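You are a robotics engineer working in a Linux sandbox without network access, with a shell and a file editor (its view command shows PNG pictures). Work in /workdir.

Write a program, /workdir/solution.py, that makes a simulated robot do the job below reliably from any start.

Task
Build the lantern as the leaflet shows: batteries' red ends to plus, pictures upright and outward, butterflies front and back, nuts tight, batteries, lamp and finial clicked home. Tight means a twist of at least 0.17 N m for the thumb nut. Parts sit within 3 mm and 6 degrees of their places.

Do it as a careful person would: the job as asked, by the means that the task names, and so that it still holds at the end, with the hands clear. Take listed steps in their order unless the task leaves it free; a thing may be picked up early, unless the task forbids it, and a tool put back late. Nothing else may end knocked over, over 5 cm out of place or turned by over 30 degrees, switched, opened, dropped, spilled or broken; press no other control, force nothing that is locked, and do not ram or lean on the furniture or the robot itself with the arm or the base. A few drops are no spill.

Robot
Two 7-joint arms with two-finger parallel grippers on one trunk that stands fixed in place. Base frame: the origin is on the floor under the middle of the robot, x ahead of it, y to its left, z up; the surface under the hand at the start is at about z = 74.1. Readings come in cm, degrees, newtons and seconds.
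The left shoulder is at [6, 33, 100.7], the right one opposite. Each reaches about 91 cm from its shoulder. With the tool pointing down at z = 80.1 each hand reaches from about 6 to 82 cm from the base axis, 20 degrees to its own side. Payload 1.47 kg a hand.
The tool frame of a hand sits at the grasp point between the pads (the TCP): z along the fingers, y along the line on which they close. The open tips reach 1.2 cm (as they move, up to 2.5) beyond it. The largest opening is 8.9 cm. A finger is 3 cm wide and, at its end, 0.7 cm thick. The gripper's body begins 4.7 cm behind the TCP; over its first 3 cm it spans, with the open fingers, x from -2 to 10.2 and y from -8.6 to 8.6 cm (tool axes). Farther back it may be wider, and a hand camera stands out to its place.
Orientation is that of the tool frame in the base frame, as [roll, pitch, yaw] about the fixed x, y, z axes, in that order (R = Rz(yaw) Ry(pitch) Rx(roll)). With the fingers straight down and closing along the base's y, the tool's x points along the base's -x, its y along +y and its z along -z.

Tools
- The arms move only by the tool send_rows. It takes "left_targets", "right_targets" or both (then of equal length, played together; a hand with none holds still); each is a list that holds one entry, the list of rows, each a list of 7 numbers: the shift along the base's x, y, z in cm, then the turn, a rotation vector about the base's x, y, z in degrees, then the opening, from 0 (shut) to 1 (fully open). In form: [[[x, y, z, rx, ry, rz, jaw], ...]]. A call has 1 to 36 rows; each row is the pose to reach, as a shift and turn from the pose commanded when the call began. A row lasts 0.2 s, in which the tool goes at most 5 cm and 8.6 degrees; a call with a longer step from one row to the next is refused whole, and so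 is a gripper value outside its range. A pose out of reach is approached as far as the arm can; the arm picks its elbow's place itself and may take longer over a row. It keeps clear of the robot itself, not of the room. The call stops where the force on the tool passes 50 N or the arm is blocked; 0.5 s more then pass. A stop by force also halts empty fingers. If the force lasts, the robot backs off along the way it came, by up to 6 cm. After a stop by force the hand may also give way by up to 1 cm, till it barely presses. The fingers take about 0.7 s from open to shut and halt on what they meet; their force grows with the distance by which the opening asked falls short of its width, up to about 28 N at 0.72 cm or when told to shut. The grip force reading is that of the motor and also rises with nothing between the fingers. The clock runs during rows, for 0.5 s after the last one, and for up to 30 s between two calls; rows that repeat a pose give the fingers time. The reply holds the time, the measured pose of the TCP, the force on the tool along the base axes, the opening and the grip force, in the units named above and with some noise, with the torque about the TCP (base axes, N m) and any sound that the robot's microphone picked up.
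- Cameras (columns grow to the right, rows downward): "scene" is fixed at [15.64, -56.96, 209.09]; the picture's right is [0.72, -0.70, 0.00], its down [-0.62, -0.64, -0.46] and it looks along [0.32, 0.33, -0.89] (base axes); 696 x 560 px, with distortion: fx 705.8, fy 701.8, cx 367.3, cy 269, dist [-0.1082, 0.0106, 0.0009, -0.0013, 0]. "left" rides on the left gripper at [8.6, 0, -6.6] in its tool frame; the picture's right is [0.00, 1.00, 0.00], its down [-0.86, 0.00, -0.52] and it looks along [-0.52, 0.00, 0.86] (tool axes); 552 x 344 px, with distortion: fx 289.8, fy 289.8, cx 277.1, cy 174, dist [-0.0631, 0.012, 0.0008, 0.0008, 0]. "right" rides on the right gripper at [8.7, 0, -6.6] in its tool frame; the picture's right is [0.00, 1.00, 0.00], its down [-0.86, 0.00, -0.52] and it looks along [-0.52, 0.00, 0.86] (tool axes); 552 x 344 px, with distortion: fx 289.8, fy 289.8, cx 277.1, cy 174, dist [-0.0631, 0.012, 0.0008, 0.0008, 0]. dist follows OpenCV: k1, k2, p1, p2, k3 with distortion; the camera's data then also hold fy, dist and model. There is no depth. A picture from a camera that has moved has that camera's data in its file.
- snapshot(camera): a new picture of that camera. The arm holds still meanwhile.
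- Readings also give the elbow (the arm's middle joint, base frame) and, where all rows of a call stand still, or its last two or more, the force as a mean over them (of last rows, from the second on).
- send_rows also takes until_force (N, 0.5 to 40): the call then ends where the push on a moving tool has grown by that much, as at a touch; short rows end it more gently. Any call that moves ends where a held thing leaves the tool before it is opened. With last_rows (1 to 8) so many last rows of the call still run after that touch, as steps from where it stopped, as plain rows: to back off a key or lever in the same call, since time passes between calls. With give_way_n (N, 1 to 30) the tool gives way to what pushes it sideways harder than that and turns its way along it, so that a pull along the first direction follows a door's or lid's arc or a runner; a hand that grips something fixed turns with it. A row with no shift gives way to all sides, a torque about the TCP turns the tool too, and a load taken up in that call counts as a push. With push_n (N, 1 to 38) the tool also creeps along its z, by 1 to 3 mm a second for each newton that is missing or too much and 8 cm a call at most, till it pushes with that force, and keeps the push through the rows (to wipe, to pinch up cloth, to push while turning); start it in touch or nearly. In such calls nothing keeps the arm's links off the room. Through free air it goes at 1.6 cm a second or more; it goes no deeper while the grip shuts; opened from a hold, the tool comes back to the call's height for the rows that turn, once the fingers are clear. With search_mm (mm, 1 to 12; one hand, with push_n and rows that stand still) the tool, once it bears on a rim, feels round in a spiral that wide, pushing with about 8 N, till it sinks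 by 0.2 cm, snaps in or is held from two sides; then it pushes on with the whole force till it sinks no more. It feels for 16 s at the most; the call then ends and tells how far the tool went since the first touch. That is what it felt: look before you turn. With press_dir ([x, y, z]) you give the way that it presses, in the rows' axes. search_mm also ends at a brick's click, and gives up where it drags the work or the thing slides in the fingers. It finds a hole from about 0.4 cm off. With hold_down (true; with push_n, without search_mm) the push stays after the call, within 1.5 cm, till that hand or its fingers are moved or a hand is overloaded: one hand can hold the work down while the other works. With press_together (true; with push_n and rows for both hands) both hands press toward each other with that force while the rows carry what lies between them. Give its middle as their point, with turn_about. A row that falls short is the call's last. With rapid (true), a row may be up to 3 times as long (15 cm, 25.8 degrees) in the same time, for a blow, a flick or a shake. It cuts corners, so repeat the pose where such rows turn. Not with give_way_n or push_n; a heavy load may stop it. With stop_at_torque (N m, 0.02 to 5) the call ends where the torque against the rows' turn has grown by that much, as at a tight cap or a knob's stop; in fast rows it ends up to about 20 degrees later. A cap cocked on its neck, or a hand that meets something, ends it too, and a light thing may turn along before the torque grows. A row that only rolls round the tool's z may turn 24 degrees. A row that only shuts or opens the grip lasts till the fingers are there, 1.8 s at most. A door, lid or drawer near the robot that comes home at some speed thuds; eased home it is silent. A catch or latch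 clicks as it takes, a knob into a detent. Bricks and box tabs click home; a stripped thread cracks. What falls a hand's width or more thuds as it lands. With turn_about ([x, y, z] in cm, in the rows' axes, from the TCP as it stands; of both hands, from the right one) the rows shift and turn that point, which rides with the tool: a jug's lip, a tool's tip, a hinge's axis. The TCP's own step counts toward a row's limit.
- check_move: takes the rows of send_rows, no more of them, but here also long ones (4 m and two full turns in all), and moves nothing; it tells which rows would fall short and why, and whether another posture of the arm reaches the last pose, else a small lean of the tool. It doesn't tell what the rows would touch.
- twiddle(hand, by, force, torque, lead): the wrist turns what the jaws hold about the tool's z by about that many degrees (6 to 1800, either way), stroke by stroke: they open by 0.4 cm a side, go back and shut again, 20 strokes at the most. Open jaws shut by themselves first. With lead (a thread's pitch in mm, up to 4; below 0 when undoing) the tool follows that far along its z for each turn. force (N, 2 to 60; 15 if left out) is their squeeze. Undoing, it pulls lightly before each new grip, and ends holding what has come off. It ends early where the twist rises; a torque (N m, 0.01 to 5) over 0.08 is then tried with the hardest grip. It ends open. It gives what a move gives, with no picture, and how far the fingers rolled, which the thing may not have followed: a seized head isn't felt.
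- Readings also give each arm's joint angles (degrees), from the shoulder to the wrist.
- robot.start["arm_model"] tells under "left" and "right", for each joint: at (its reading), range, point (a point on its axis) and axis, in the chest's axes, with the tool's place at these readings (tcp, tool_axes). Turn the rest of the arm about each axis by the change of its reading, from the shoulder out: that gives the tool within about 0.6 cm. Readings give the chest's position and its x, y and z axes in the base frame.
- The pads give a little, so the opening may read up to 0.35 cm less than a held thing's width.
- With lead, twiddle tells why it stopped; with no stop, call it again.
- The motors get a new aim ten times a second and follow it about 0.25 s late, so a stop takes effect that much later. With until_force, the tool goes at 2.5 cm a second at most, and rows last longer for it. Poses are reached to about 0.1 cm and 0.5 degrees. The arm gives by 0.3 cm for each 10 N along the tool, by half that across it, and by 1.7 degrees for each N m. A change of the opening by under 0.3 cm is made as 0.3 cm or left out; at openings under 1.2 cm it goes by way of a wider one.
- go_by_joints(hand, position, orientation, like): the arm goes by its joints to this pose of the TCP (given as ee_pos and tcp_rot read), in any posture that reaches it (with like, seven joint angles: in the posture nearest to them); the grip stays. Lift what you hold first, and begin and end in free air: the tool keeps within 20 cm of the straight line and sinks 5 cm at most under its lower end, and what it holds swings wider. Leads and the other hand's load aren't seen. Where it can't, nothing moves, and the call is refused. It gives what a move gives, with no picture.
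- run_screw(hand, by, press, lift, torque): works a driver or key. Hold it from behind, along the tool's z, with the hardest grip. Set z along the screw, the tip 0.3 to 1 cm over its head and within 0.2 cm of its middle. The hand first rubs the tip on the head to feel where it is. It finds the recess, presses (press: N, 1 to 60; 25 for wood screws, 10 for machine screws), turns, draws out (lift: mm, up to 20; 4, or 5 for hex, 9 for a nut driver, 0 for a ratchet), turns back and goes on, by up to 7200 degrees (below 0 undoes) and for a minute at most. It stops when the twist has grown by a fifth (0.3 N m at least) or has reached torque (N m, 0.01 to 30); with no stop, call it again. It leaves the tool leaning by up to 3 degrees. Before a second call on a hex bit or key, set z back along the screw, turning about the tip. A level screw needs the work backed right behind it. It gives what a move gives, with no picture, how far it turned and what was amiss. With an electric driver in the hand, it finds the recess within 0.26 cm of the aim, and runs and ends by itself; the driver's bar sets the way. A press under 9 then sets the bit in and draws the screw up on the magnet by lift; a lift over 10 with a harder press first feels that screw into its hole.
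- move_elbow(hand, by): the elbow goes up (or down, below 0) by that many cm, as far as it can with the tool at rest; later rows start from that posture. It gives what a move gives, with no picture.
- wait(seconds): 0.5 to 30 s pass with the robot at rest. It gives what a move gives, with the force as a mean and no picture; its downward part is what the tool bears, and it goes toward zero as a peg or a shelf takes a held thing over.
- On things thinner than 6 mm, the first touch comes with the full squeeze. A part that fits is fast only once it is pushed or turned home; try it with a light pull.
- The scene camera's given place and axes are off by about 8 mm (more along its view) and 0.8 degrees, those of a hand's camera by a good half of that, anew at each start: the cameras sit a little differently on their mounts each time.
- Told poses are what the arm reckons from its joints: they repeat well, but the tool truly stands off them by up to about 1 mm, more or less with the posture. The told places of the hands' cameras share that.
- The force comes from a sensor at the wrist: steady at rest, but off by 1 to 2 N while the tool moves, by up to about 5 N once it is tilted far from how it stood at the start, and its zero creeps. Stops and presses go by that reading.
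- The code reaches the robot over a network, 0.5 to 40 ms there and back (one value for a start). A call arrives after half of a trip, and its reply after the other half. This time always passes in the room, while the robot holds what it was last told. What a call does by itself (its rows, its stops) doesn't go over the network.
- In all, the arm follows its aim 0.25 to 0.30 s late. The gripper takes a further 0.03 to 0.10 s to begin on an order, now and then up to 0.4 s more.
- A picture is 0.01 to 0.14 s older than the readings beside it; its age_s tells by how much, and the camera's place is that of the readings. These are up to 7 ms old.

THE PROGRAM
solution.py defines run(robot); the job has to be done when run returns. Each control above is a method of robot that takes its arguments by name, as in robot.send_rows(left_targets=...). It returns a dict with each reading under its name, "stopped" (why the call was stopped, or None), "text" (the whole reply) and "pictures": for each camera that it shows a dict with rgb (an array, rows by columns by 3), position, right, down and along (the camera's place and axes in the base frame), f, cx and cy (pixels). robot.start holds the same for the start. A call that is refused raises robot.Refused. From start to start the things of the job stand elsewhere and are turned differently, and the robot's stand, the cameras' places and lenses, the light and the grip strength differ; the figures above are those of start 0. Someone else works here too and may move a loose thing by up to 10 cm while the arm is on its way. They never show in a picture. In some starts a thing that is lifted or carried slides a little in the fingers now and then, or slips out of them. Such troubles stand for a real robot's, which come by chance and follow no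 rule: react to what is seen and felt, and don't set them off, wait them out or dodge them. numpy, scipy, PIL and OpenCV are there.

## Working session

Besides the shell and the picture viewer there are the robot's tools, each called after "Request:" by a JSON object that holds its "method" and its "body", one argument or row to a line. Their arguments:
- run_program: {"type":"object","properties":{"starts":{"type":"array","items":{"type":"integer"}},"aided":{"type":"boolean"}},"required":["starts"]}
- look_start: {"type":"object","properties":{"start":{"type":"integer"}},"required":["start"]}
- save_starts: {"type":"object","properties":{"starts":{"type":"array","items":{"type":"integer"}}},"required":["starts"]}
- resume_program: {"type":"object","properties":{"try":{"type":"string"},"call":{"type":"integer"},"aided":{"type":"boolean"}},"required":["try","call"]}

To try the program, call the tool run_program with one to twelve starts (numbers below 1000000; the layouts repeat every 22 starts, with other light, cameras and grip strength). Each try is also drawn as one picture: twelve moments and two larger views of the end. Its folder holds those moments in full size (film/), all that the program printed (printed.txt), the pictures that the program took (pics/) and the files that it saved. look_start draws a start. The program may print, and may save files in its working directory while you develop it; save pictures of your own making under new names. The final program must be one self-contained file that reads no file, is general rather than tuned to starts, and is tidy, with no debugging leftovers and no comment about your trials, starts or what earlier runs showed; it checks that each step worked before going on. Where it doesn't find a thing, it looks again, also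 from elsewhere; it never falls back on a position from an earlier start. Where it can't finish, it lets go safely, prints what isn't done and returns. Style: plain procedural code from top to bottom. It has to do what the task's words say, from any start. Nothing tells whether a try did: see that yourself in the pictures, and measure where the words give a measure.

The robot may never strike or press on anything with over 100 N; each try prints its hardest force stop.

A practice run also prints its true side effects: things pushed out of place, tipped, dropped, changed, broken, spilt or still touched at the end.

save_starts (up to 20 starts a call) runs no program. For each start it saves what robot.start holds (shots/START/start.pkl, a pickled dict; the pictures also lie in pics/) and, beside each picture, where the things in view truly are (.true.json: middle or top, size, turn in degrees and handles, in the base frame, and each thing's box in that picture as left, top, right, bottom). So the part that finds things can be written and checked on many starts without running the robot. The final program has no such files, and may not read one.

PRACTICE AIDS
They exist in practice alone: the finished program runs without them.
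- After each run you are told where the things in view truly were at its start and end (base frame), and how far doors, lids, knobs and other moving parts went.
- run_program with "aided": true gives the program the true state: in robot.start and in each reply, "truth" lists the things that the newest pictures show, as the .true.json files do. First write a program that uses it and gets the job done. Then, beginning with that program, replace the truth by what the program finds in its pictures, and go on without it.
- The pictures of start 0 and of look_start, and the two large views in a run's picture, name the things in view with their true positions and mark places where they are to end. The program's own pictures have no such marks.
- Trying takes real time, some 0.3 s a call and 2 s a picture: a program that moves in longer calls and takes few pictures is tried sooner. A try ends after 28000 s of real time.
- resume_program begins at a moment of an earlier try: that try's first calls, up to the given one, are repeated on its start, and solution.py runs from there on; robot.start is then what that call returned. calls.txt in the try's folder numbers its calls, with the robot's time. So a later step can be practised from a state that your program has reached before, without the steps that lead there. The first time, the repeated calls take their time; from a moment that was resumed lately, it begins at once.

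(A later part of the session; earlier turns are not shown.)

View /workdir/view/s.png

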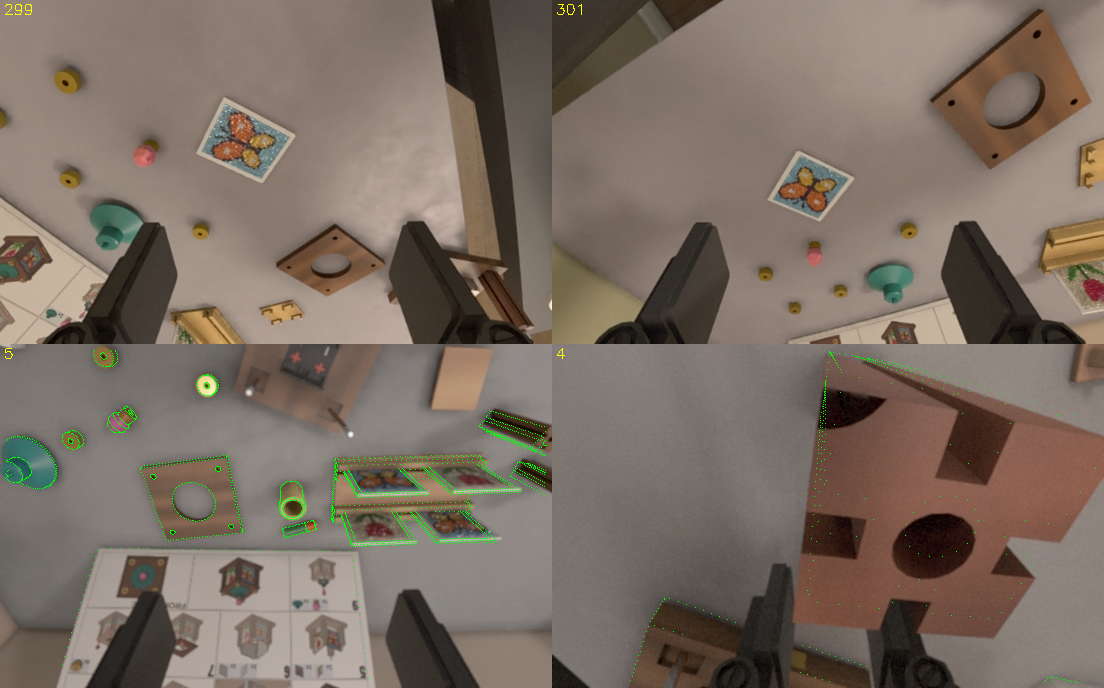

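```bash
cd /workdir && wc -l src/*.py && cat src/10_basics.py src/20_shapes.py src/25_kinds.py
```

```text
  149 src/10_basics.py
  190 src/20_shapes.py
   49 src/25_kinds.py
  161 src/30_vision.py
  146 src/35_find.py
  136 src/40_plan.py
  128 src/45_arm.py
  134 src/50_look.py
  239 src/60_job.py
 1332 total
"""Builds the lantern kit. Lengths are in cm, angles in degrees, poses are 4 x 4 matrices in the robot's base frame."""
import itertools

import cv2
import numpy as np
from scipy.spatial.transform import Rotation

HANDS = ("left", "right")
X, Y, Z = np.eye(3)


# ---------------------------------------------------------------- poses

def shift(x=0.0, y=0.0, z=0.0):
    pose = np.eye(4)
    pose[:3, 3] = x, y, z
    return pose


def spins(axis, angles):
    """Rotation matrices about one axis, one for each angle."""
    angles = np.radians(angles)[..., None, None]
    cross = np.array([[0, -axis[2], axis[1]], [axis[2], 0, -axis[0]], [-axis[1], axis[0], 0]])
    return np.eye(3) + np.sin(angles) * cross + (1 - np.cos(angles)) * (cross @ cross)


def turn(axis, angle):
    pose = np.eye(4)
    pose[:3, :3] = spins(axis, np.float64(angle))
    return pose


def from_step(step):
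    """The pose for a shift and a rotation vector."""
    pose = shift(*step[:3])
    pose[:3, :3] = Rotation.from_rotvec(step[3:], degrees=True).as_matrix()
    return pose


def step_between(start, end):
    """The shift and the rotation vector, in base axes, that lead from one pose to another."""
    rotation = Rotation.from_matrix(end[:3, :3] @ start[:3, :3].T)
    return np.r_[end[:3, 3] - start[:3, 3], rotation.as_rotvec(degrees=True)]


def stepped(pose, step):
    moved = from_step(step) @ pose
    moved[:3, 3] = pose[:3, 3] + step[:3]
    return moved


def inverse(pose):
    return np.linalg.inv(pose)


def apply(pose, points):
    return np.asarray(points) @ pose[:3, :3].T + pose[:3, 3]


def length(vectors):
    return np.linalg.norm(vectors, axis=-1)


def unit(vectors):
    return vectors / np.maximum(length(vectors), 1e-9)[..., None]


def heading(vector):
    return np.degrees(np.arctan2(vector[1], vector[0]))


def wrapped(angle, period=360):
    return (angle + period / 2) % period - period / 2


def lean(pose):
    """The angle between a pose's z and straight up."""
    return np.degrees(np.arccos(np.clip(pose[2, 2], -1, 1)))


# ---------------------------------------------------------------- arm kinematics

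def read_arm(start, hand):
    model = start["arm_model"][hand]
    chest = np.array(start["chest position"], float)
    tool = shift(*(chest + model["tcp"]))
    tool[:3, :3] = Rotation.from_euler("xyz", start[hand + "_tcp_rot"], degrees=True).as_matrix()
    return {"at": np.array(model["at"]), "range": np.array(model["range"]), "points": chest + model["point"],
            "axes": unit(np.array(model["axis"])), "tool": tool}


def arm_shape(arm, joints):
    """The places of the seven joints and the tool's pose in a posture."""
    link = np.eye(4)
    places = []
    for point, axis, angle in zip(arm["points"], arm["axes"], joints - arm["at"]):
        places.append(apply(link, point))
        link = link @ shift(*point) @ turn(axis, angle) @ shift(*-point)
    return np.array(places), link @ arm["tool"]


def angles_for_dot(fixed, axis, turned, value):
    """Both turns about axis after which turned has the given dot product with fixed (nan where there is none)."""
    along = (fixed @ axis) * (turned @ axis)
    cosine, sine = turned @ fixed - along, turned @ np.cross(fixed, axis)
    with np.errstate(invalid="ignore"):
        spread = np.arccos((value - along) / np.hypot(cosine, sine))
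    return np.degrees([np.arctan2(sine, cosine) + spread, np.arctan2(sine, cosine) - spread])


def angle_about(axis, start, end):
    cosine = np.sum(start * end, -1) - (start @ axis) * (end @ axis)
    return np.degrees(np.arctan2(np.cross(start, end) @ axis, cosine))


def postures(arm, pose):
    """The postures that reach a pose well inside the joints' ranges, the most relaxed first."""
    axes, at = arm["axes"], arm["at"]
    shoulder, elbow, wrist, flange = arm["points"][[0, 3, 4, 6]]
    last = pose @ inverse(arm["tool"])
    q7 = np.arange(-168.0, 169.0, 3.0) - at[6]
    link6 = last[:3, :3] @ spins(axes[6], -q7)
    back = shoulder - apply(last, flange) - link6 @ (wrist - flange)
    upper, fore = shoulder - elbow, wrist - elbow
    bends = angles_for_dot(upper, axes[3], fore, (upper @ upper + fore @ fore - length(back) ** 2) / 2)
    q4 = np.max(wrapped(bends + at[3] - 20) + 20, axis=0) - at[3]
    if not np.any(q4 + at[3] > 40):
        return np.zeros((0, 7))
    back6 = np.einsum("nij,ni->nj", link6, back)
    back4 = spins(axes[3], -q4) @ upper - fore
    found = []
    for q6 in angles_for_dot(axes[4], axes[5], back6, back4 @ axes[4]):
        q5 = angle_about(axes[4], np.einsum("nij,nj->ni", spins(axes[5], q6), back6), back4)
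        link3 = link6 @ spins(axes[5], -q6) @ spins(axes[4], -q5) @ spins(axes[3], -q4)
        for q2 in angles_for_dot(axes[0], axes[1], axes[2], link3 @ axes[2] @ axes[0]):
            q1 = angle_about(axes[0], spins(axes[1], q2) @ axes[2], link3 @ axes[2])
            q3 = angle_about(axes[2], axes[0] @ link3, axes[0] @ spins(axes[1], q2))
            found.append(wrapped(np.stack([q1, q2, q3, q4, q5, q6, q7], 1) + at))
    found = np.concatenate(found)
    inside = np.all((found > arm["range"][:, 0] + 6) & (found < arm["range"][:, 1] - 6), axis=1)
    found = found[inside & (found[:, 3] > 40) & (found[:, 3] < 160) & np.all(np.abs(found[:, [0, 2, 4]]) < 105, axis=1)]
    return found[np.argsort(strain(found))]


def strain(joints):
    """How awkward a posture is: twisted links, a nearly straight elbow or a last joint near its end."""
    return ((joints[..., 2] / 45) ** 2 + (joints[..., 4] / 70) ** 2 + (np.maximum(60 - joints[..., 3], 0) / 20) ** 2
            + (np.maximum(np.abs(joints[..., 6]) - 150, 0) / 18) ** 2)



# ---------------------------------------------------------------- shapes
# A shape is a dict of lists. Its convex "solids" hide what lies behind them; each has a colour, planes (normal and
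# offset) and a cloud of points that the hands keep clear of. Its "edges" (rows of point and tangent) and the
# outlines of its "cones", which depend on the view, are matched to pictures.

def join(*shapes):
    return {key: [item for shape in shapes for item in shape.get(key, [])] for key in ("solids", "edges", "cones")}


def line(start, end):
    start, end = np.array(start, float), np.array(end, float)
    count = int(np.clip(length(end - start) / 0.22, 1, 28))
    points = start + np.outer((np.arange(count) + 0.5) / count, end - start)
    return {"edges": [np.c_[points, np.tile(unit(end - start), (count, 1))]]}


def outline(corners):
    return join(*[line(a, b) for a, b in zip(corners, np.roll(corners, -1, axis=0))])


def rectangle(x0, x1, y0, y1, z):
    return np.array([[x0, y0, z], [x1, y0, z], [x1, y1, z], [x0, y1, z]], float)


def prism(corners, height):
    return join(outline(corners), outline(corners + height * Z), *[line(c, c + height * Z) for c in corners])


def circle(count):
    angles = np.arange(count) * 2 * np.pi / count
    return np.c_[np.cos(angles), np.sin(angles), np.zeros(count)]


def ring(radius, z, x=0.0, y=0.0):
    out = circle(int(np.clip(radius * 36, 16, 72)))
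    return {"edges": [np.c_[out * radius + [x, y, z], np.cross(Z, out)]]}


def bulk(colour, x0, x1, y0, y1, z0, z1):
    """A box whose edges are not looked for."""
    low, high = np.sort([[x0, y0, z0], [x1, y1, z1]], axis=0)
    ticks = [np.linspace(a, b, min(int((b - a) / 0.7) + 2, 24)) for a, b in zip(low, high)]
    return {"solids": [{"colour": colour, "planes": np.c_[np.r_[np.eye(3), -np.eye(3)], np.r_[high, -low]],
                        "cloud": np.stack(np.meshgrid(*ticks), -1).reshape(-1, 3)}]}


def block(colour, x0, x1, y0, y1, z0, z1):
    return join(bulk(colour, x0, x1, y0, y1, z0, z1), prism(rectangle(x0, x1, y0, y1, z0), z1 - z0))


def lathe(colour, profile, x=0.0, y=0.0, rings=None):
    """A round body from (radius, z) pairs; rings lists the pairs that show as an edge."""
    out = circle(16)
    pieces = [ring(*profile[i], x, y) for i in (range(len(profile)) if rings is None else rings)]
    for (r0, z0), (r1, z1) in zip(profile, profile[1:]):
        if z1 > z0:
            slope = (r1 - r0) / (z1 - z0)
            sides = np.c_[out - slope * Z, out @ [x, y, 0] + 0.98 * r0 - slope * z0] / np.hypot(1, slope)
            levels = np.linspace(z0, z1, int(np.hypot(z1 - z0, r1 - r0) / 0.7) + 2)
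            cloud = np.concatenate([out[::1 if r0 > 1 else 2] * (r0 + slope * (z - z0)) + [x, y, z] for z in levels])
            solid = {"colour": colour, "planes": np.r_[sides, [[0, 0, 1, z1], [0, 0, -1, -z0]]], "cloud": cloud}
            pieces.append({"solids": [solid], "cones": [(x, y, z0, z1, r0, slope)]})
    return join(*pieces)


def cloud_of(shape):
    return np.concatenate([solid["cloud"] for solid in shape["solids"]])


def edges_seen_from(shape, eye):
    """The edges of a shape, with the outlines that its round parts show to an eye."""
    edges = list(shape["edges"])
    for x, y, z0, z1, r0, slope in shape["cones"]:
        away = eye[:2] - [x, y]
        cosine = (r0 + slope * (eye[2] - z0)) / max(length(away), 1e-6)
        if abs(cosine) < 0.97:
            for angle in np.arctan2(away[1], away[0]) + np.array([1, -1]) * np.arccos(cosine):
                out = np.array([np.cos(angle), np.sin(angle), 0])
                edges += line(out * r0 + [x, y, z0], out * (r0 + slope * (z1 - z0)) + [x, y, z1])["edges"]
    return np.concatenate(edges)


def hidden_by(shape, pose, points, eye, margin):
    """Which points the solids of a shape at a pose, grown by margin, hide from an eye."""
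    points, eye = apply(inverse(pose), points), apply(inverse(pose), eye)
    hidden = np.zeros(len(points), bool)
    for solid in shape["solids"]:
        planes = solid["planes"]
        room = planes[:, 3:] + margin - planes[:, :3] @ points.T
        rate = planes[:, :3] @ (eye - points).T
        crossing = room / np.where(np.abs(rate) < 1e-9, 1e-9, rate)
        hidden |= np.where(rate <= -1e-9, crossing, 0).max(axis=0) < np.where(rate > -1e-9, crossing, 1).min(axis=0)
    return hidden


# ---------------------------------------------------------------- the kit's parts and the gripper

RODS = [(-4.6, -4.6), (4.6, -4.6), (4.6, 4.6), (-4.6, 4.6)]
PLATE_TOP, ROD_TOP = 1.8, 12.8


def base_shape():
    """The plus marks lie towards x, the front towards -y."""
    pieces = [block("wood", -6.8, 6.8, -6.8, 6.8, 0, PLATE_TOP), bulk("black", -2.85, 2.85, -2.6, 2.6, 1.7, 1.82),
              outline(rectangle(-2.85, 2.85, -2.6, 2.6, 1.82))]
    pieces += [block(None, side * 2.6, side * 2.85, -2.6, 2.6, PLATE_TOP, 3.4) for side in (-1, 1)]
    for x, y in RODS:
        pieces += [outline(rectangle(x - 1.15, x + 1.15, y - 1.15, y + 1.15, PLATE_TOP)),
                   lathe(None, [(0.25, 2.3), (0.25, ROD_TOP)], x, y, rings=[])]
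    return join(*pieces)


def battery_shape():
    """The red end lies towards z."""
    return join(lathe("green", [(0.7, -2.42), (0.7, 1.05)]), lathe("red", [(0.7, 1.05), (0.7, 2.42)], rings=[1]))


def lamp_shape():
    return join(block(None, -3.15, 3.15, -2.9, 2.9, 0, 2.26), bulk("white", -3.15, 3.15, -2.9, 2.9, 2.2, 2.26),
                lathe(None, [(1.2, 2.26), (1.2, 3.9)]), lathe(None, [(0.48, 4.0), (0.48, 4.8)], rings=[1]))


def shade_shape():
    return join(lathe("amber", [(1.6, 0), (1.6, 5.2)]), ring(1.26, 0), ring(1.26, 5.2))


def post_shape():
    side = [[-1.1, -1.1, 0], [-0.195, -1.1, 0], [-0.195, -0.63, 0], [0.195, -0.63, 0], [0.195, -1.1, 0]]
    corners = np.concatenate([apply(turn(Z, angle), side) for angle in range(0, 360, 90)])
    return join(bulk("wood", -1.1, 1.1, -1.1, 1.1, 0, 9.2), prism(corners, 9.2), ring(0.33, 0), ring(0.33, 9.2))


def panel_shape(*patches):
    """The picture faces -y; patches are its coloured areas as (colour, x0, x1, z0, z1)."""
    picture = apply(turn(X, 90), rectangle(-3.33, 3.33, 0.4, 8.3, 0.19))
    return join(block(None, -3.9, 3.9, -0.15, 0.15, 0, 8.7), outline(picture),
                *[bulk(colour, x0, x1, -0.2, -0.15, z0, z1) for colour, x0, x1, z0, z1 in patches])


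def frame_shape():
    bars = [bulk("wood", *box, 0, 1) for box in ((-6, 3.14, -6, -3.14), (3.14, 6, -6, 3.14), (-3.14, 6, 3.14, 6), (-6, -3.14, -3.14, 6))]
    return join(*bars, prism(rectangle(-6, 6, -6, 6, 0), 1), ring(3.14, 1), *[ring(0.38, 1, x, y) for x, y in RODS])


def nut_shape():
    return join(lathe(None, [(0.6, 0), (0.6, 0.4)], rings=[]), lathe("brass", [(1.12, 0.4), (1.12, 1.4)]), ring(0.33, 1.4))


def roof_shape():
    return join(lathe(None, [(3.05, 0), (3.05, 0.6)], rings=[0]), lathe(None, [(0.3, 4), (0.3, 5)], rings=[1]),
                lathe("teal", [(3.8, 0.6), (3.8, 0.9), (1.49, 2.37), (1.49, 4)]))


def finial_shape():
    return join(lathe("brass", [(0.89, 0), (0.89, 1.2)]), ring(0.35, 0),
                lathe("pink", [(0.8, 1.2), (1.17, 1.69), (1.17, 2.51), (0.69, 3.25)], rings=[1, 2, 3]))


def rack_shape():
    rails = [block("wood", -10, 10, row + side * 0.28, row + side * 1.04, 0.6, 2) for row in (-3.3, 3.3) for side in (-1, 1)]
    return join(block("wood", -10, 10, -4.7, 4.7, 0, 0.6), *rails)


def leaflet_shape():
    margins = [bulk("paper", x0, x1, 0, 0.1, 0, z1) for x0, x1, z1 in ((-21, 21, 1.5), (-21, -19.5, 9), (19.5, 21, 9))]
    return join(*margins, bulk(None, -21, 21, 0.1, 0.2, 0, 29.7), outline(apply(turn(X, 90), rectangle(-21, 21, 0, 29.7, 0))))


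def tip_depth(opening):
    """How far the fingertips reach beyond the TCP."""
    return np.sqrt(5.5 ** 2 - (opening / 2 - 0.9) ** 2) - 3


def finger_shape(opening):
    """The fingers in the tool frame, with the edges that the hand's camera sees against the room."""
    tip = tip_depth(opening)
    pieces = []
    for side in (-1, 1):
        pad = side * opening / 2
        plate, rib, knuckle = pad + side * 0.74, pad + side * 1.43, pad + side * 3.5
        pieces += [bulk(None, -1.5, 1.55, pad, plate, tip - 4, tip), bulk(None, -0.8, 0.8, plate, rib, tip - 4, tip - 1),
                   bulk(None, -1.5, 1.5, pad, knuckle, tip - 8, tip - 3.6),
                   line([-1.43, pad, tip - 2.8], [-1.43, pad, tip - 0.5]),
                   line([-1.1, pad, tip - 0.16], [1.1, pad, tip - 0.16]),
                   line([1.5, pad + side * 0.22, tip - 0.12], [1.5, pad + side * 0.68, tip - 0.12]),
                   line([1.55, plate, tip - 1.4], [1.55, plate, tip - 0.4]),
                   line([0.75, rib, tip - 3.3], [0.75, rib, tip - 1.3])]
    return join(*pieces)


def lying(radius, middle):
    return shift(-middle, 0, radius) @ turn(Y, 90)


def pinches(middle, width, depth, headings, slants):
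    """Ways to pinch a part round the origin of the pose middle, coming down its z or slanting about the line on
    which the fingers close. The tips go as far as depth past that point."""
    return [(middle @ turn(Z, around) @ turn(Y, 180 + slant), width, depth)
            for around in headings for slant in sorted({sign * slant for slant in slants for sign in (1, -1)})]


UPRIGHT, IN_RACK = np.eye(4), shift(z=0.6)
ROUND, SQUARE = range(0, 360, 15), range(0, 360, 90)
SLANTS = (0, 10, 20, 28, 35, 45)
PANEL_PINCHES = pinches(shift(z=8.1), 7.8, 0.6, (90, 270), SLANTS)

# For each kind: its shape, how many there are, the ways to pinch it, and the ways it may rest. A rest is a pose, the
# turn after which the colours look the same, and the twists that only the edges tell apart.
KINDS = {
    "base": {"shape": base_shape(), "count": 1, "rests": [(UPRIGHT, 90, (0, 90))],
             "pinches": pinches(shift(z=2.7), 5.7, 0.7, (90, 270), [0])},
    "frame": {"shape": frame_shape(), "count": 1, "rests": [(UPRIGHT, 90, [0])],
              "pinches": sum((pinches(turn(Z, side) @ shift(0, 4.4, 0.55), 3.2, 0.4, (0, 180), SLANTS) for side in SQUARE), [])},
    "butterfly": {"shape": panel_shape(("blue", -3.3, 3.3, 7.4, 8.3), ("orange", -3, 3, 4.2, 6.8)), "count": 2,
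                  "rests": [(IN_RACK, 180, (0, 180))], "pinches": PANEL_PINCHES},
    "tulip": {"shape": panel_shape(("crimson", -1.7, 1.7, 4.6, 7.4)), "count": 2,
              "rests": [(IN_RACK, 0, range(0, 360, 24))], "pinches": PANEL_PINCHES},
    "rack": {"shape": rack_shape(), "count": 1},
    "leaflet": {"shape": leaflet_shape(), "count": 1, "rests": [(turn(X, -30), 360, [0])]},
    "roof": {"shape": roof_shape(), "count": 1, "rests": [(UPRIGHT, 0, [0])],
             "pinches": pinches(shift(z=3.3), 2.98, 0.6, ROUND, SLANTS[:4])},
    "lamp": {"shape": lamp_shape(), "count": 1, "rests": [(UPRIGHT, 90, (0, 90))],
             "pinches": pinches(shift(z=3.2), 2.4, 0.8, ROUND, [0]) + pinches(shift(z=1.5), 5.8, 0.8, (0, 180), SLANTS[1:])
             + pinches(shift(z=1.5), 6.3, 0.8, (90, 270), SLANTS[1:])},
    "shade": {"shape": shade_shape(), "count": 1, "rests": [(UPRIGHT, 0, [0]), (lying(1.6, 2.6), 180, [0])],
              "pinches": pinches(shift(z=4.2), 3.2, 1.2, ROUND, SLANTS + (90,))},
    "post": {"shape": post_shape(), "count": 4, "rests": [(UPRIGHT, 0, (0, 30, 60)), (lying(1.1, 4.6), 180, [0])],
             "pinches": pinches(shift(z=8), 2.2, 1.2, SQUARE, SLANTS) + pinches(shift(z=4.6), 2.2, 1, SQUARE, (70, 90, 110))},
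    "battery": {"shape": battery_shape(), "count": 2, "rests": [(lying(0.7, 0), 360, [0])],
                "pinches": pinches(UPRIGHT, 1.4, 0.35, (0, 180), (55, 62, 70, 80, 90, 100, 110, 118, 125))
                + pinches(turn(Y, -90), 5, 0.55, (90, 270), SLANTS)},
    "finial": {"shape": finial_shape(), "count": 1, "rests": [(UPRIGHT, 0, [0]), (lying(0.93, 1.7) @ turn(Y, -6), 360, [0])],
               "pinches": pinches(shift(z=2.1), 2.3, 0.9, ROUND, SLANTS + (55, 70, 90, 110))
               + pinches(shift(z=1.65) @ turn(Y, -90), 3.3, 0.9, (90, 270), SLANTS)},
    "nut": {"shape": nut_shape(), "count": 4, "rests": [(UPRIGHT, 0, [0])],
            "pinches": pinches(shift(z=0.9), 2.24, 0.55, ROUND, SLANTS)},
}
```

```bash
cd /workdir && cat src/30_vision.py src/35_find.py
```

```text
# ---------------------------------------------------------------- pictures

def make_view(picture, tool, opening, eye):
    """A picture with what is needed to measure in it. The eye holds what all pictures of its camera share: the
    "mount", which corrects the camera's told place, and the "table", which is the table's colour."""
    told = shift(*picture["position"])
    told[:3, :3] = Rotation.from_matrix(np.array([picture["right"], picture["down"], picture["along"]]).T).as_matrix()
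    image = np.asarray(picture["rgb"], np.float32)
    smooth = cv2.GaussianBlur(image, (0, 0), 0.8)
    slopes = cv2.Sobel(smooth, -1, 1, 0, scale=0.125) + 1j * cv2.Sobel(smooth, -1, 0, 1, scale=0.125)
    contrast = np.sum(slopes ** 2, axis=2)
    view = {**eye, "image": image, "told": told, "tool": tool, "fingers": finger_shape(opening), "tints": {},
            "ridges": contrast / (0.5 * np.abs(contrast) + cv2.GaussianBlur(np.abs(contrast), (0, 0), 2.5) + 12),
            "lens": (picture["f"], picture["fy"], picture["cx"], picture["cy"], *picture["dist"][:4]),
            "open": np.full(image.shape[:2], 255, np.uint8)}
    for solid in view["fingers"]["solids"]:
        cv2.fillConvexPoly(view["open"], cv2.convexHull(np.int32(pixels_of(view, apply(tool, solid["cloud"])))), 0)
    return view


def camera_of(view):
    return view["told"] @ view["mount"]


def project(view, points):
    """The pixels of points that are given in the camera's frame."""
    fx, fy, cx, cy, k1, k2, p1, p2 = view["lens"]
    depth = np.maximum(points[..., 2], 0.1)
    x, y = points[..., 0] / depth, points[..., 1] / depth
    x, y = np.clip(x, -2, 2), np.clip(y, -2, 2)
    r2 = x * x + y * y
    gain = 1 + k1 * r2 + k2 * r2 * r2
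    return np.stack([fx * (x * gain + 2 * p1 * x * y + p2 * (r2 + 2 * x * x)) + cx,
                     fy * (y * gain + p1 * (r2 + 2 * y * y) + 2 * p2 * x * y) + cy], -1)


def pixels_of(view, points):
    return project(view, apply(inverse(camera_of(view)), points))


def sample(image, pixels, mode=cv2.INTER_LINEAR):
    return cv2.remap(image, pixels.astype(np.float32), None, mode)


def in_sight(view, points, screens):
    """Which points lie in the picture and behind neither the fingers nor one of the (shape, pose) screens."""
    pixels, eye = pixels_of(view, points), camera_of(view)[:3, 3]
    seen = np.all((pixels > 5) & (pixels < np.array(view["image"].shape[1::-1]) - 6), axis=1)
    for shape, pose in [(view["fingers"], view["tool"])] + screens:
        if seen.any() and length(np.cross(unit(points[seen] - eye), pose[:3, 3] - eye)).min() < length(cloud_of(shape)).max() + 0.3:
            seen[seen] = ~hidden_by(shape, pose, points[seen] + 0.3 * unit(eye - points[seen]), eye, 0.1)
    return seen


def visible_edges(view, shape, pose, screens):
    eye = camera_of(view)[:3, 3]
    edges = edges_seen_from(shape, apply(inverse(pose), eye))
    edges = edges[~hidden_by(shape, pose, apply(pose, edges[:, :3]), eye, -0.03)]
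    return edges[in_sight(view, apply(pose, edges[:, :3]), screens)]


# ---------------------------------------------------------------- fitting edges to pictures
# A sight is a (view, edges) pair. The fits seek the unknowns for which place(unknowns), a list with each sight's
# pose in its camera's frame, lays the edges on those in the pictures; spread tells how far each unknown may be off.

def linearised(sights, place, unknowns):
    """For each sight: the edges' pixels, their normals in the picture, and how the pixels move with the unknowns."""
    poses = [place(unknowns + nudge) for nudge in np.r_[[0 * unknowns], 1e-3 * np.eye(len(unknowns))]]
    result = []
    for index, (view, edges) in enumerate(sights):
        pixels = project(view, np.array([apply(pose[index], edges[:, :3]) for pose in poses]))
        tangents = unit(project(view, apply(poses[0][index], edges[:, :3] + 0.01 * edges[:, 3:])) - pixels[0])
        result.append((view, pixels[0], tangents[:, ::-1] * [1, -1], (pixels[1:] - pixels[0]) / 1e-3))
    return result


def agreement(view, pixels, normals):
    """How clearly the picture has an edge with the given normal at each pixel, from about 0 to 1."""
    columns, rows = np.moveaxis(np.rint(pixels).astype(int), -1, 0)
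    ridges = view["ridges"].take(rows * view["ridges"].shape[1] + columns, mode="clip")
    return np.clip((ridges * (normals @ [1, -1j]) ** 2).real, -0.4, 0.8) / 0.8


def rough_fit(sights, place, spread):
    """Tries many guesses and then more round the best ones."""
    random = np.random.default_rng(0)
    guesses = np.zeros((1, len(spread)))
    lines = linearised(sights, place, guesses[0])
    stride = sum(len(edges) for _, edges in sights) // 300 + 1
    for count, width in ((1200, 1.0), (40, 0.25), (25, 0.08)):
        near = guesses + random.normal(size=(count, *guesses.shape)) * spread * width
        guesses = np.r_[guesses, near.reshape(-1, len(spread))]
        scores = [agreement(view, pixels[::stride] + np.tensordot(guesses, moves[:, ::stride], 1), normals[::stride])
                  for view, pixels, normals, moves in lines]
        score = np.concatenate(scores, axis=1).mean(axis=1) - 0.004 * length(guesses / spread) ** 2
        guesses = guesses[np.argsort(-score)[:16]]
    return guesses[0]


def nearest_edges(view, pixels, normals, reach):
    """Along each normal: the offset to the clearest edge within about reach pixels, and its clearness from 0 to 1."""
    offsets = np.arange(-reach - 1, reach + 1.01, 0.25)
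    across = pixels[:, None] + normals[:, None] * offsets[:, None]
    tangents = normals[:, None, ::-1] * [1, -1]
    profile = sum(sample(view["image"], across + k * tangents, cv2.INTER_CUBIC) for k in (-1, 0, 1)) / 3
    steep = length(profile[:, 6:] - profile[:, :-6])
    before, here, after, offsets = steep[:, :-2], steep[:, 1:-1], steep[:, 2:], offsets[4:-4]
    peaks = np.where((here > before) & (here >= after), here, 0)
    best = np.arange(len(pixels)), np.argmax(peaks * np.exp(-1.4 * (offsets / reach) ** 2), axis=1)
    between = 0.125 * (before[best] - after[best]) / np.minimum(before[best] - 2 * here[best] + after[best], -1e-6)
    return offsets[best[1]] + np.clip(between, -0.125, 0.125), peaks[best] ** 2 / (peaks[best] ** 2 + 100)


def fit(sights, place, spread, rough=True):
    """The best unknowns, and how well the pictures then bear the edges out, from 0 to 1."""
    spread = np.maximum(spread, 1e-4)
    unknowns = rough_fit(sights, place, spread) if rough else np.zeros(len(spread))
    for reach in (3, 2, 1.5) if rough else (6, 4, 3, 2, 1.5):
        lines = linearised(sights, place, unknowns)
        offsets, clearness = np.concatenate([nearest_edges(*entry[:3], reach) for entry in lines], axis=1)
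        slopes = np.concatenate([np.sum(moves * normals, axis=2) for _, _, normals, moves in lines], axis=1)
        change = np.zeros(len(spread))
        for scale in np.linspace(reach, max(reach / 3, 0.7), 5):
            weights = clearness / (1 + ((offsets - change @ slopes) / scale) ** 2) ** 2
            change = np.linalg.solve(slopes * weights @ slopes.T + np.diag(spread ** -2),
                                     slopes * weights @ offsets - unknowns / spread ** 2)
        unknowns = unknowns + change
    shown = np.concatenate([agreement(*entry[:3]) for entry in lines])
    return unknowns, np.mean(np.minimum(shown, shown * np.exp(-0.7 * (offsets - change @ slopes) ** 2)))


def fit_pose(views, shape, pose, spread, screens=(), pivot=None):
    """A shape's pose and its support. The spread is for shifts and turns in the pivot's axes (else the base's)."""
    sights = [(view, visible_edges(view, shape, pose, list(screens))) for view in views]
    sights = sorted([sight for sight in sights if len(sight[1]) >= 12], key=lambda sight: -len(sight[1]))[:5]
    if not sights:
        return pose, 0.0
    pivot = shift(*pose[:3, 3]) if pivot is None else pivot
    before, after = [inverse(camera_of(view)) @ pivot for view, _ in sights], inverse(pivot) @ pose
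    step, support = fit(sights, lambda step: before @ from_step(step) @ after, spread)
    return pivot @ from_step(step) @ after, support


def calibrate(views, base=None):
    """Corrects the mount of one hand's camera by its fingers and, where its pose is given, by the lantern's base."""
    mount = views[0]["mount"]
    sights = [(view, np.concatenate(view["fingers"]["edges"])) for view in views]
    tools = [inverse(camera_of(view)) @ view["tool"] for view in views]
    if base is None:
        mount[:] = mount @ shift(*fit(sights, lambda step: shift(*-step) @ tools, [0.35, 0.35, 0.5])[0])
        return None
    base = shift(*base[:3, 3]) @ turn(Z, heading(base[:3, 0]))
    seen = [(view, visible_edges(view, KINDS["base"]["shape"], base, [])) for view in views]
    seen = [sight for sight in seen if len(sight[1]) > 100]
    bases = [inverse(camera_of(view)) @ base for view, _ in seen]
    step, _ = fit(sights + seen, lambda step: inverse(from_step(step[:6])) @ (tools + [b @ from_step(step[6:]) for b in bases]),
                  [0.3, 0.3, 0.3, 0.5, 0.5, 0.5, 0.4, 0.4, 0.4, 0, 0, 1], rough=False)
    mount[:] = mount @ from_step(step[:6])
    return base @ from_step(step[6:])


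# ---------------------------------------------------------------- finding things

# Ranges of hue, saturation and brightness, in a picture that is scaled so that the table is a grey of brightness 1.
COLOURS = {
    "wood": (2, 37, 0.22, 2, 0.15, 1.7), "black": (-999, 999, -1, 0.22, -1, 0.75), "white": (-999, 999, -1, 0.18, 1.42, 9),
    "paper": (-999, 999, -1, 0.3, 1.25, 9), "amber": (28, 60, 0.28, 2, 0.3, 9), "brass": (25, 72, 0.27, 2, 0.4, 9),
    "blue": (184, 226, 0.2, 2, 0.4, 9), "orange": (7, 32, 0.5, 2, 0.4, 9), "crimson": (-26, 8, 0.48, 2, 0.3, 9),
    "teal": (158, 197, 0.35, 2, 0.3, 9), "green": (95, 156, 0.24, 2, 0.3, 9), "red": (-17, 19, 0.45, 2, 0.8, 9),
    "pink": (-55, -3, 0.26, 2, 0.6, 9), "bare": (-999, 999, -1, 0.2, 0.62, 9),
}
LEAST_SUPPORT = 0.25


def tint(view, colour):
    """How much each pixel is of a colour, from 0 to 1."""
    if colour not in view["tints"]:
        hue, saturation, value = cv2.split(cv2.cvtColor(cv2.blur(view["image"], (3, 3)) / view["table"], cv2.COLOR_RGB2HSV))
        h0, h1, s0, s1, v0, v1 = COLOURS[colour]
        inside = np.minimum.reduce([((h1 - h0) / 2 - np.abs(wrapped(hue - (h0 + h1) / 2))) / 8, (saturation - s0) / 0.12,
                                    (s1 - saturation) / 0.12, (value - v0) / 0.2, (v1 - value) / 0.2])
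        view["tints"][colour] = np.uint8(np.clip(inside + 0.5, 0, 1) * view["open"])
    return view["tints"][colour]


def colour_spots(shape):
    """For each colour of a shape, points that lie well inside its solids of that colour."""
    spots = {}
    for solid in shape["solids"]:
        if solid["colour"]:
            middle, half = solid["cloud"].mean(axis=0), np.ptp(solid["cloud"], axis=0) / 2
            spots.setdefault(solid["colour"], []).extend(middle + (solid["cloud"] - middle) * np.maximum(1 - 0.5 / half, 0.5))
    return {colour: np.random.default_rng(0).permutation(points)[:40] for colour, points in spots.items()}


def spots_around(points):
    """Points beside a group of points, each as high as the highest of those near it."""
    trials = (points[:, None] + 1.5 * circle(12)).reshape(-1, 3)
    gaps = length(trials[:, None, :2] - points[:, :2])
    trials[:, 2] = np.where(gaps < 2.2, points[:, 2], 0).max(axis=1)
    return trials[gaps.min(axis=1) > 1.35]


def colour_map(views, colour, level):
    """For a grid of points, the share of the views that show a colour there."""
    shown, seen = np.zeros(level.shape[:2], np.float32), np.zeros(level.shape[:2], np.float32)
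    for view in views:
        pixels = pixels_of(view, level)
        shown += sample(tint(view, colour), pixels)
        seen += sample(view["open"], pixels)
    return shown / (seen + 40)


def likely_places(views, shape, rest, period, middle, reach):
    """Places on the level of middle and within reach of it where the colours of a resting shape show, the best first."""
    cell, footprint = 0.4, apply(rest, cloud_of(shape))[:, :2]
    xs, ys = [np.arange(-r, r, cell) for r in reach]
    grid = np.stack(np.meshgrid(xs, ys, [0]), -1)[:, :, 0] + middle
    maps, patterns = {}, []
    for colour, spots in colour_spots(shape).items():
        inside = apply(rest, spots)
        outside = spots_around(inside)
        beyond = length(outside[:, None, :2] - footprint).min(axis=1) > 0.6
        outside = outside[beyond] if beyond.sum() > 3 else outside
        patterns.append((colour, inside, outside[::len(outside) // 30 + 1]))
    best, best_yaw = np.zeros(grid.shape[:2]), np.zeros(grid.shape[:2])
    for yaw in range(0, max(period, 1), 5 if np.ptp(footprint) > 10 else 10):
        scores = []
        for colour, inside, outside in patterns:
            scores.append(0)
            for points, weight in ((inside, 1 / len(inside)), (outside, -0.5 / len(outside))):
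                for x, y, z in np.rint(apply(turn(Z, yaw), points) / [cell, cell, 0.7]).astype(int):
                    if (colour, z) not in maps:
                        maps[colour, z] = np.pad(colour_map(views, colour, grid + 0.7 * z * Z), 64)
                    scores[-1] += weight * maps[colour, z][64 + y:, 64 + x:][:len(ys), :len(xs)]
        score = np.prod(np.maximum(scores, 0), axis=0) ** (1 / len(scores))
        best, best_yaw = np.maximum(best, score), np.where(score > best, yaw, best_yaw)
    peaks = np.argwhere((best >= cv2.dilate(best, np.ones((9, 9)))) & (best > max(0.15, 0.3 * best.max())))
    return [shift(*grid[row, column]) @ turn(Z, best_yaw[row, column]) for row, column in sorted(peaks, key=lambda peak: -best[tuple(peak)])]


def colour_support(views, shape, pose, screens, unseen=0.0):
    """How well the views show the shape's colours where it is, from 0 to 1."""
    shares = []
    for colour, spots in colour_spots(shape).items():
        spots = apply(pose, spots)
        covers = screens + [({"solids": [solid]}, pose) for solid in shape["solids"] if solid["colour"] != colour]
        shown = np.concatenate([sample(tint(view, colour), pixels_of(view, spots)[None])[0][in_sight(view, spots, covers)]
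                                for view in views])
        shares += [shown.mean() / 255] if len(shown) > 3 else []
    return np.prod(shares) ** (1 / len(shares)) if shares else unseen


def screens_of(things):
    return [(KINDS[thing["kind"]]["shape"], thing["pose"]) for thing in things]


def points_of(thing):
    return apply(thing["pose"], cloud_of(KINDS[thing["kind"]]["shape"]))


def overlaps(thing, others):
    """Whether a thing would share its room with one of the others."""
    shape = KINDS[thing["kind"]]["shape"]
    spots = apply(thing["pose"], np.concatenate(list(colour_spots(shape).values())))
    for other_shape, pose in screens_of(others):
        local = apply(inverse(pose), spots)
        inside = [np.all(local @ solid["planes"][:, :3].T < solid["planes"][:, 3] + 0.15, axis=1) for solid in other_shape["solids"]]
        same = other_shape is shape and length(pose[:3, 3] - thing["pose"][:3, 3]) < 1.2 + 0.3 * np.ptp(cloud_of(shape)[:, 0])
        if same or np.any(inside, axis=0).mean() > 0.2:
            return True
    return False


def examined(views, kind, pose, others, height_spread=0.1, unseen=0.0):
    """The thing of a kind that fits the views best near a pose, with how well it does as its "quality"."""
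    shape, screens = KINDS[kind]["shape"], screens_of(others)
    wide = [0.35 + 0.04 * np.ptp(cloud_of(shape)[:, 0]), 0.5, height_spread, 0.2, 0.2, 7]
    for spread in (wide, wide, [0.15, 0.15, 0.1, 0.5, 0.5, 2]):
        pivot = shift(*apply(pose, cloud_of(shape).mean(axis=0))) @ turn(Z, heading(pose[:3, 1]) - 90)
        pose, support = fit_pose(views, shape, pose, spread, screens, pivot)
    return {"kind": kind, "pose": pose, "seat": None, "quality": support * np.sqrt(colour_support(views, shape, pose, screens, unseen))}


def find(views, kind, middles, reach, others, count, height_spread=0.1):
    """Up to count things of a kind that rest on the level of one of the middles, within reach of it."""
    shape, found, chosen = KINDS[kind]["shape"], [], []
    for (rest, period, twists), middle in itertools.product(KINDS[kind]["rests"], middles):
        poses = (place @ turn(Z, twist) @ rest for place in likely_places(views, shape, rest, period, middle, reach)[:30] for twist in twists)
        likely = (pose for pose in poses if not overlaps({"kind": kind, "pose": pose}, others)
                  and colour_support(views, shape, pose, screens_of(others)) > 0.25)
        found += [examined(views, kind, pose, others, height_spread) for pose in itertools.islice(likely, (2 * count + 2) * len(twists))]
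    for thing in sorted(found, key=lambda thing: -thing["quality"]):
        if thing["quality"] > LEAST_SUPPORT and not overlaps(thing, others + chosen):
            chosen.append(thing)
    return chosen[:count]


def plus_side(views, pose):
    """The base's pose, turned so that its x points to the red plus marks."""
    def redness(turned):
        marks = apply(turned, np.concatenate([0.15 * circle(4) + [1, y, PLATE_TOP] for y in (-1.4, 1.4)]))
        shown = np.concatenate([sample(view["image"], pixels_of(view, marks)[None])[0][in_sight(view, marks, [])] for view in views])
        return np.mean(np.log((shown[:, 0] + 5) / (shown[:, 1] + 5))) if len(shown) else 0
    return max(pose, pose @ turn(Z, 180), key=redness)
```

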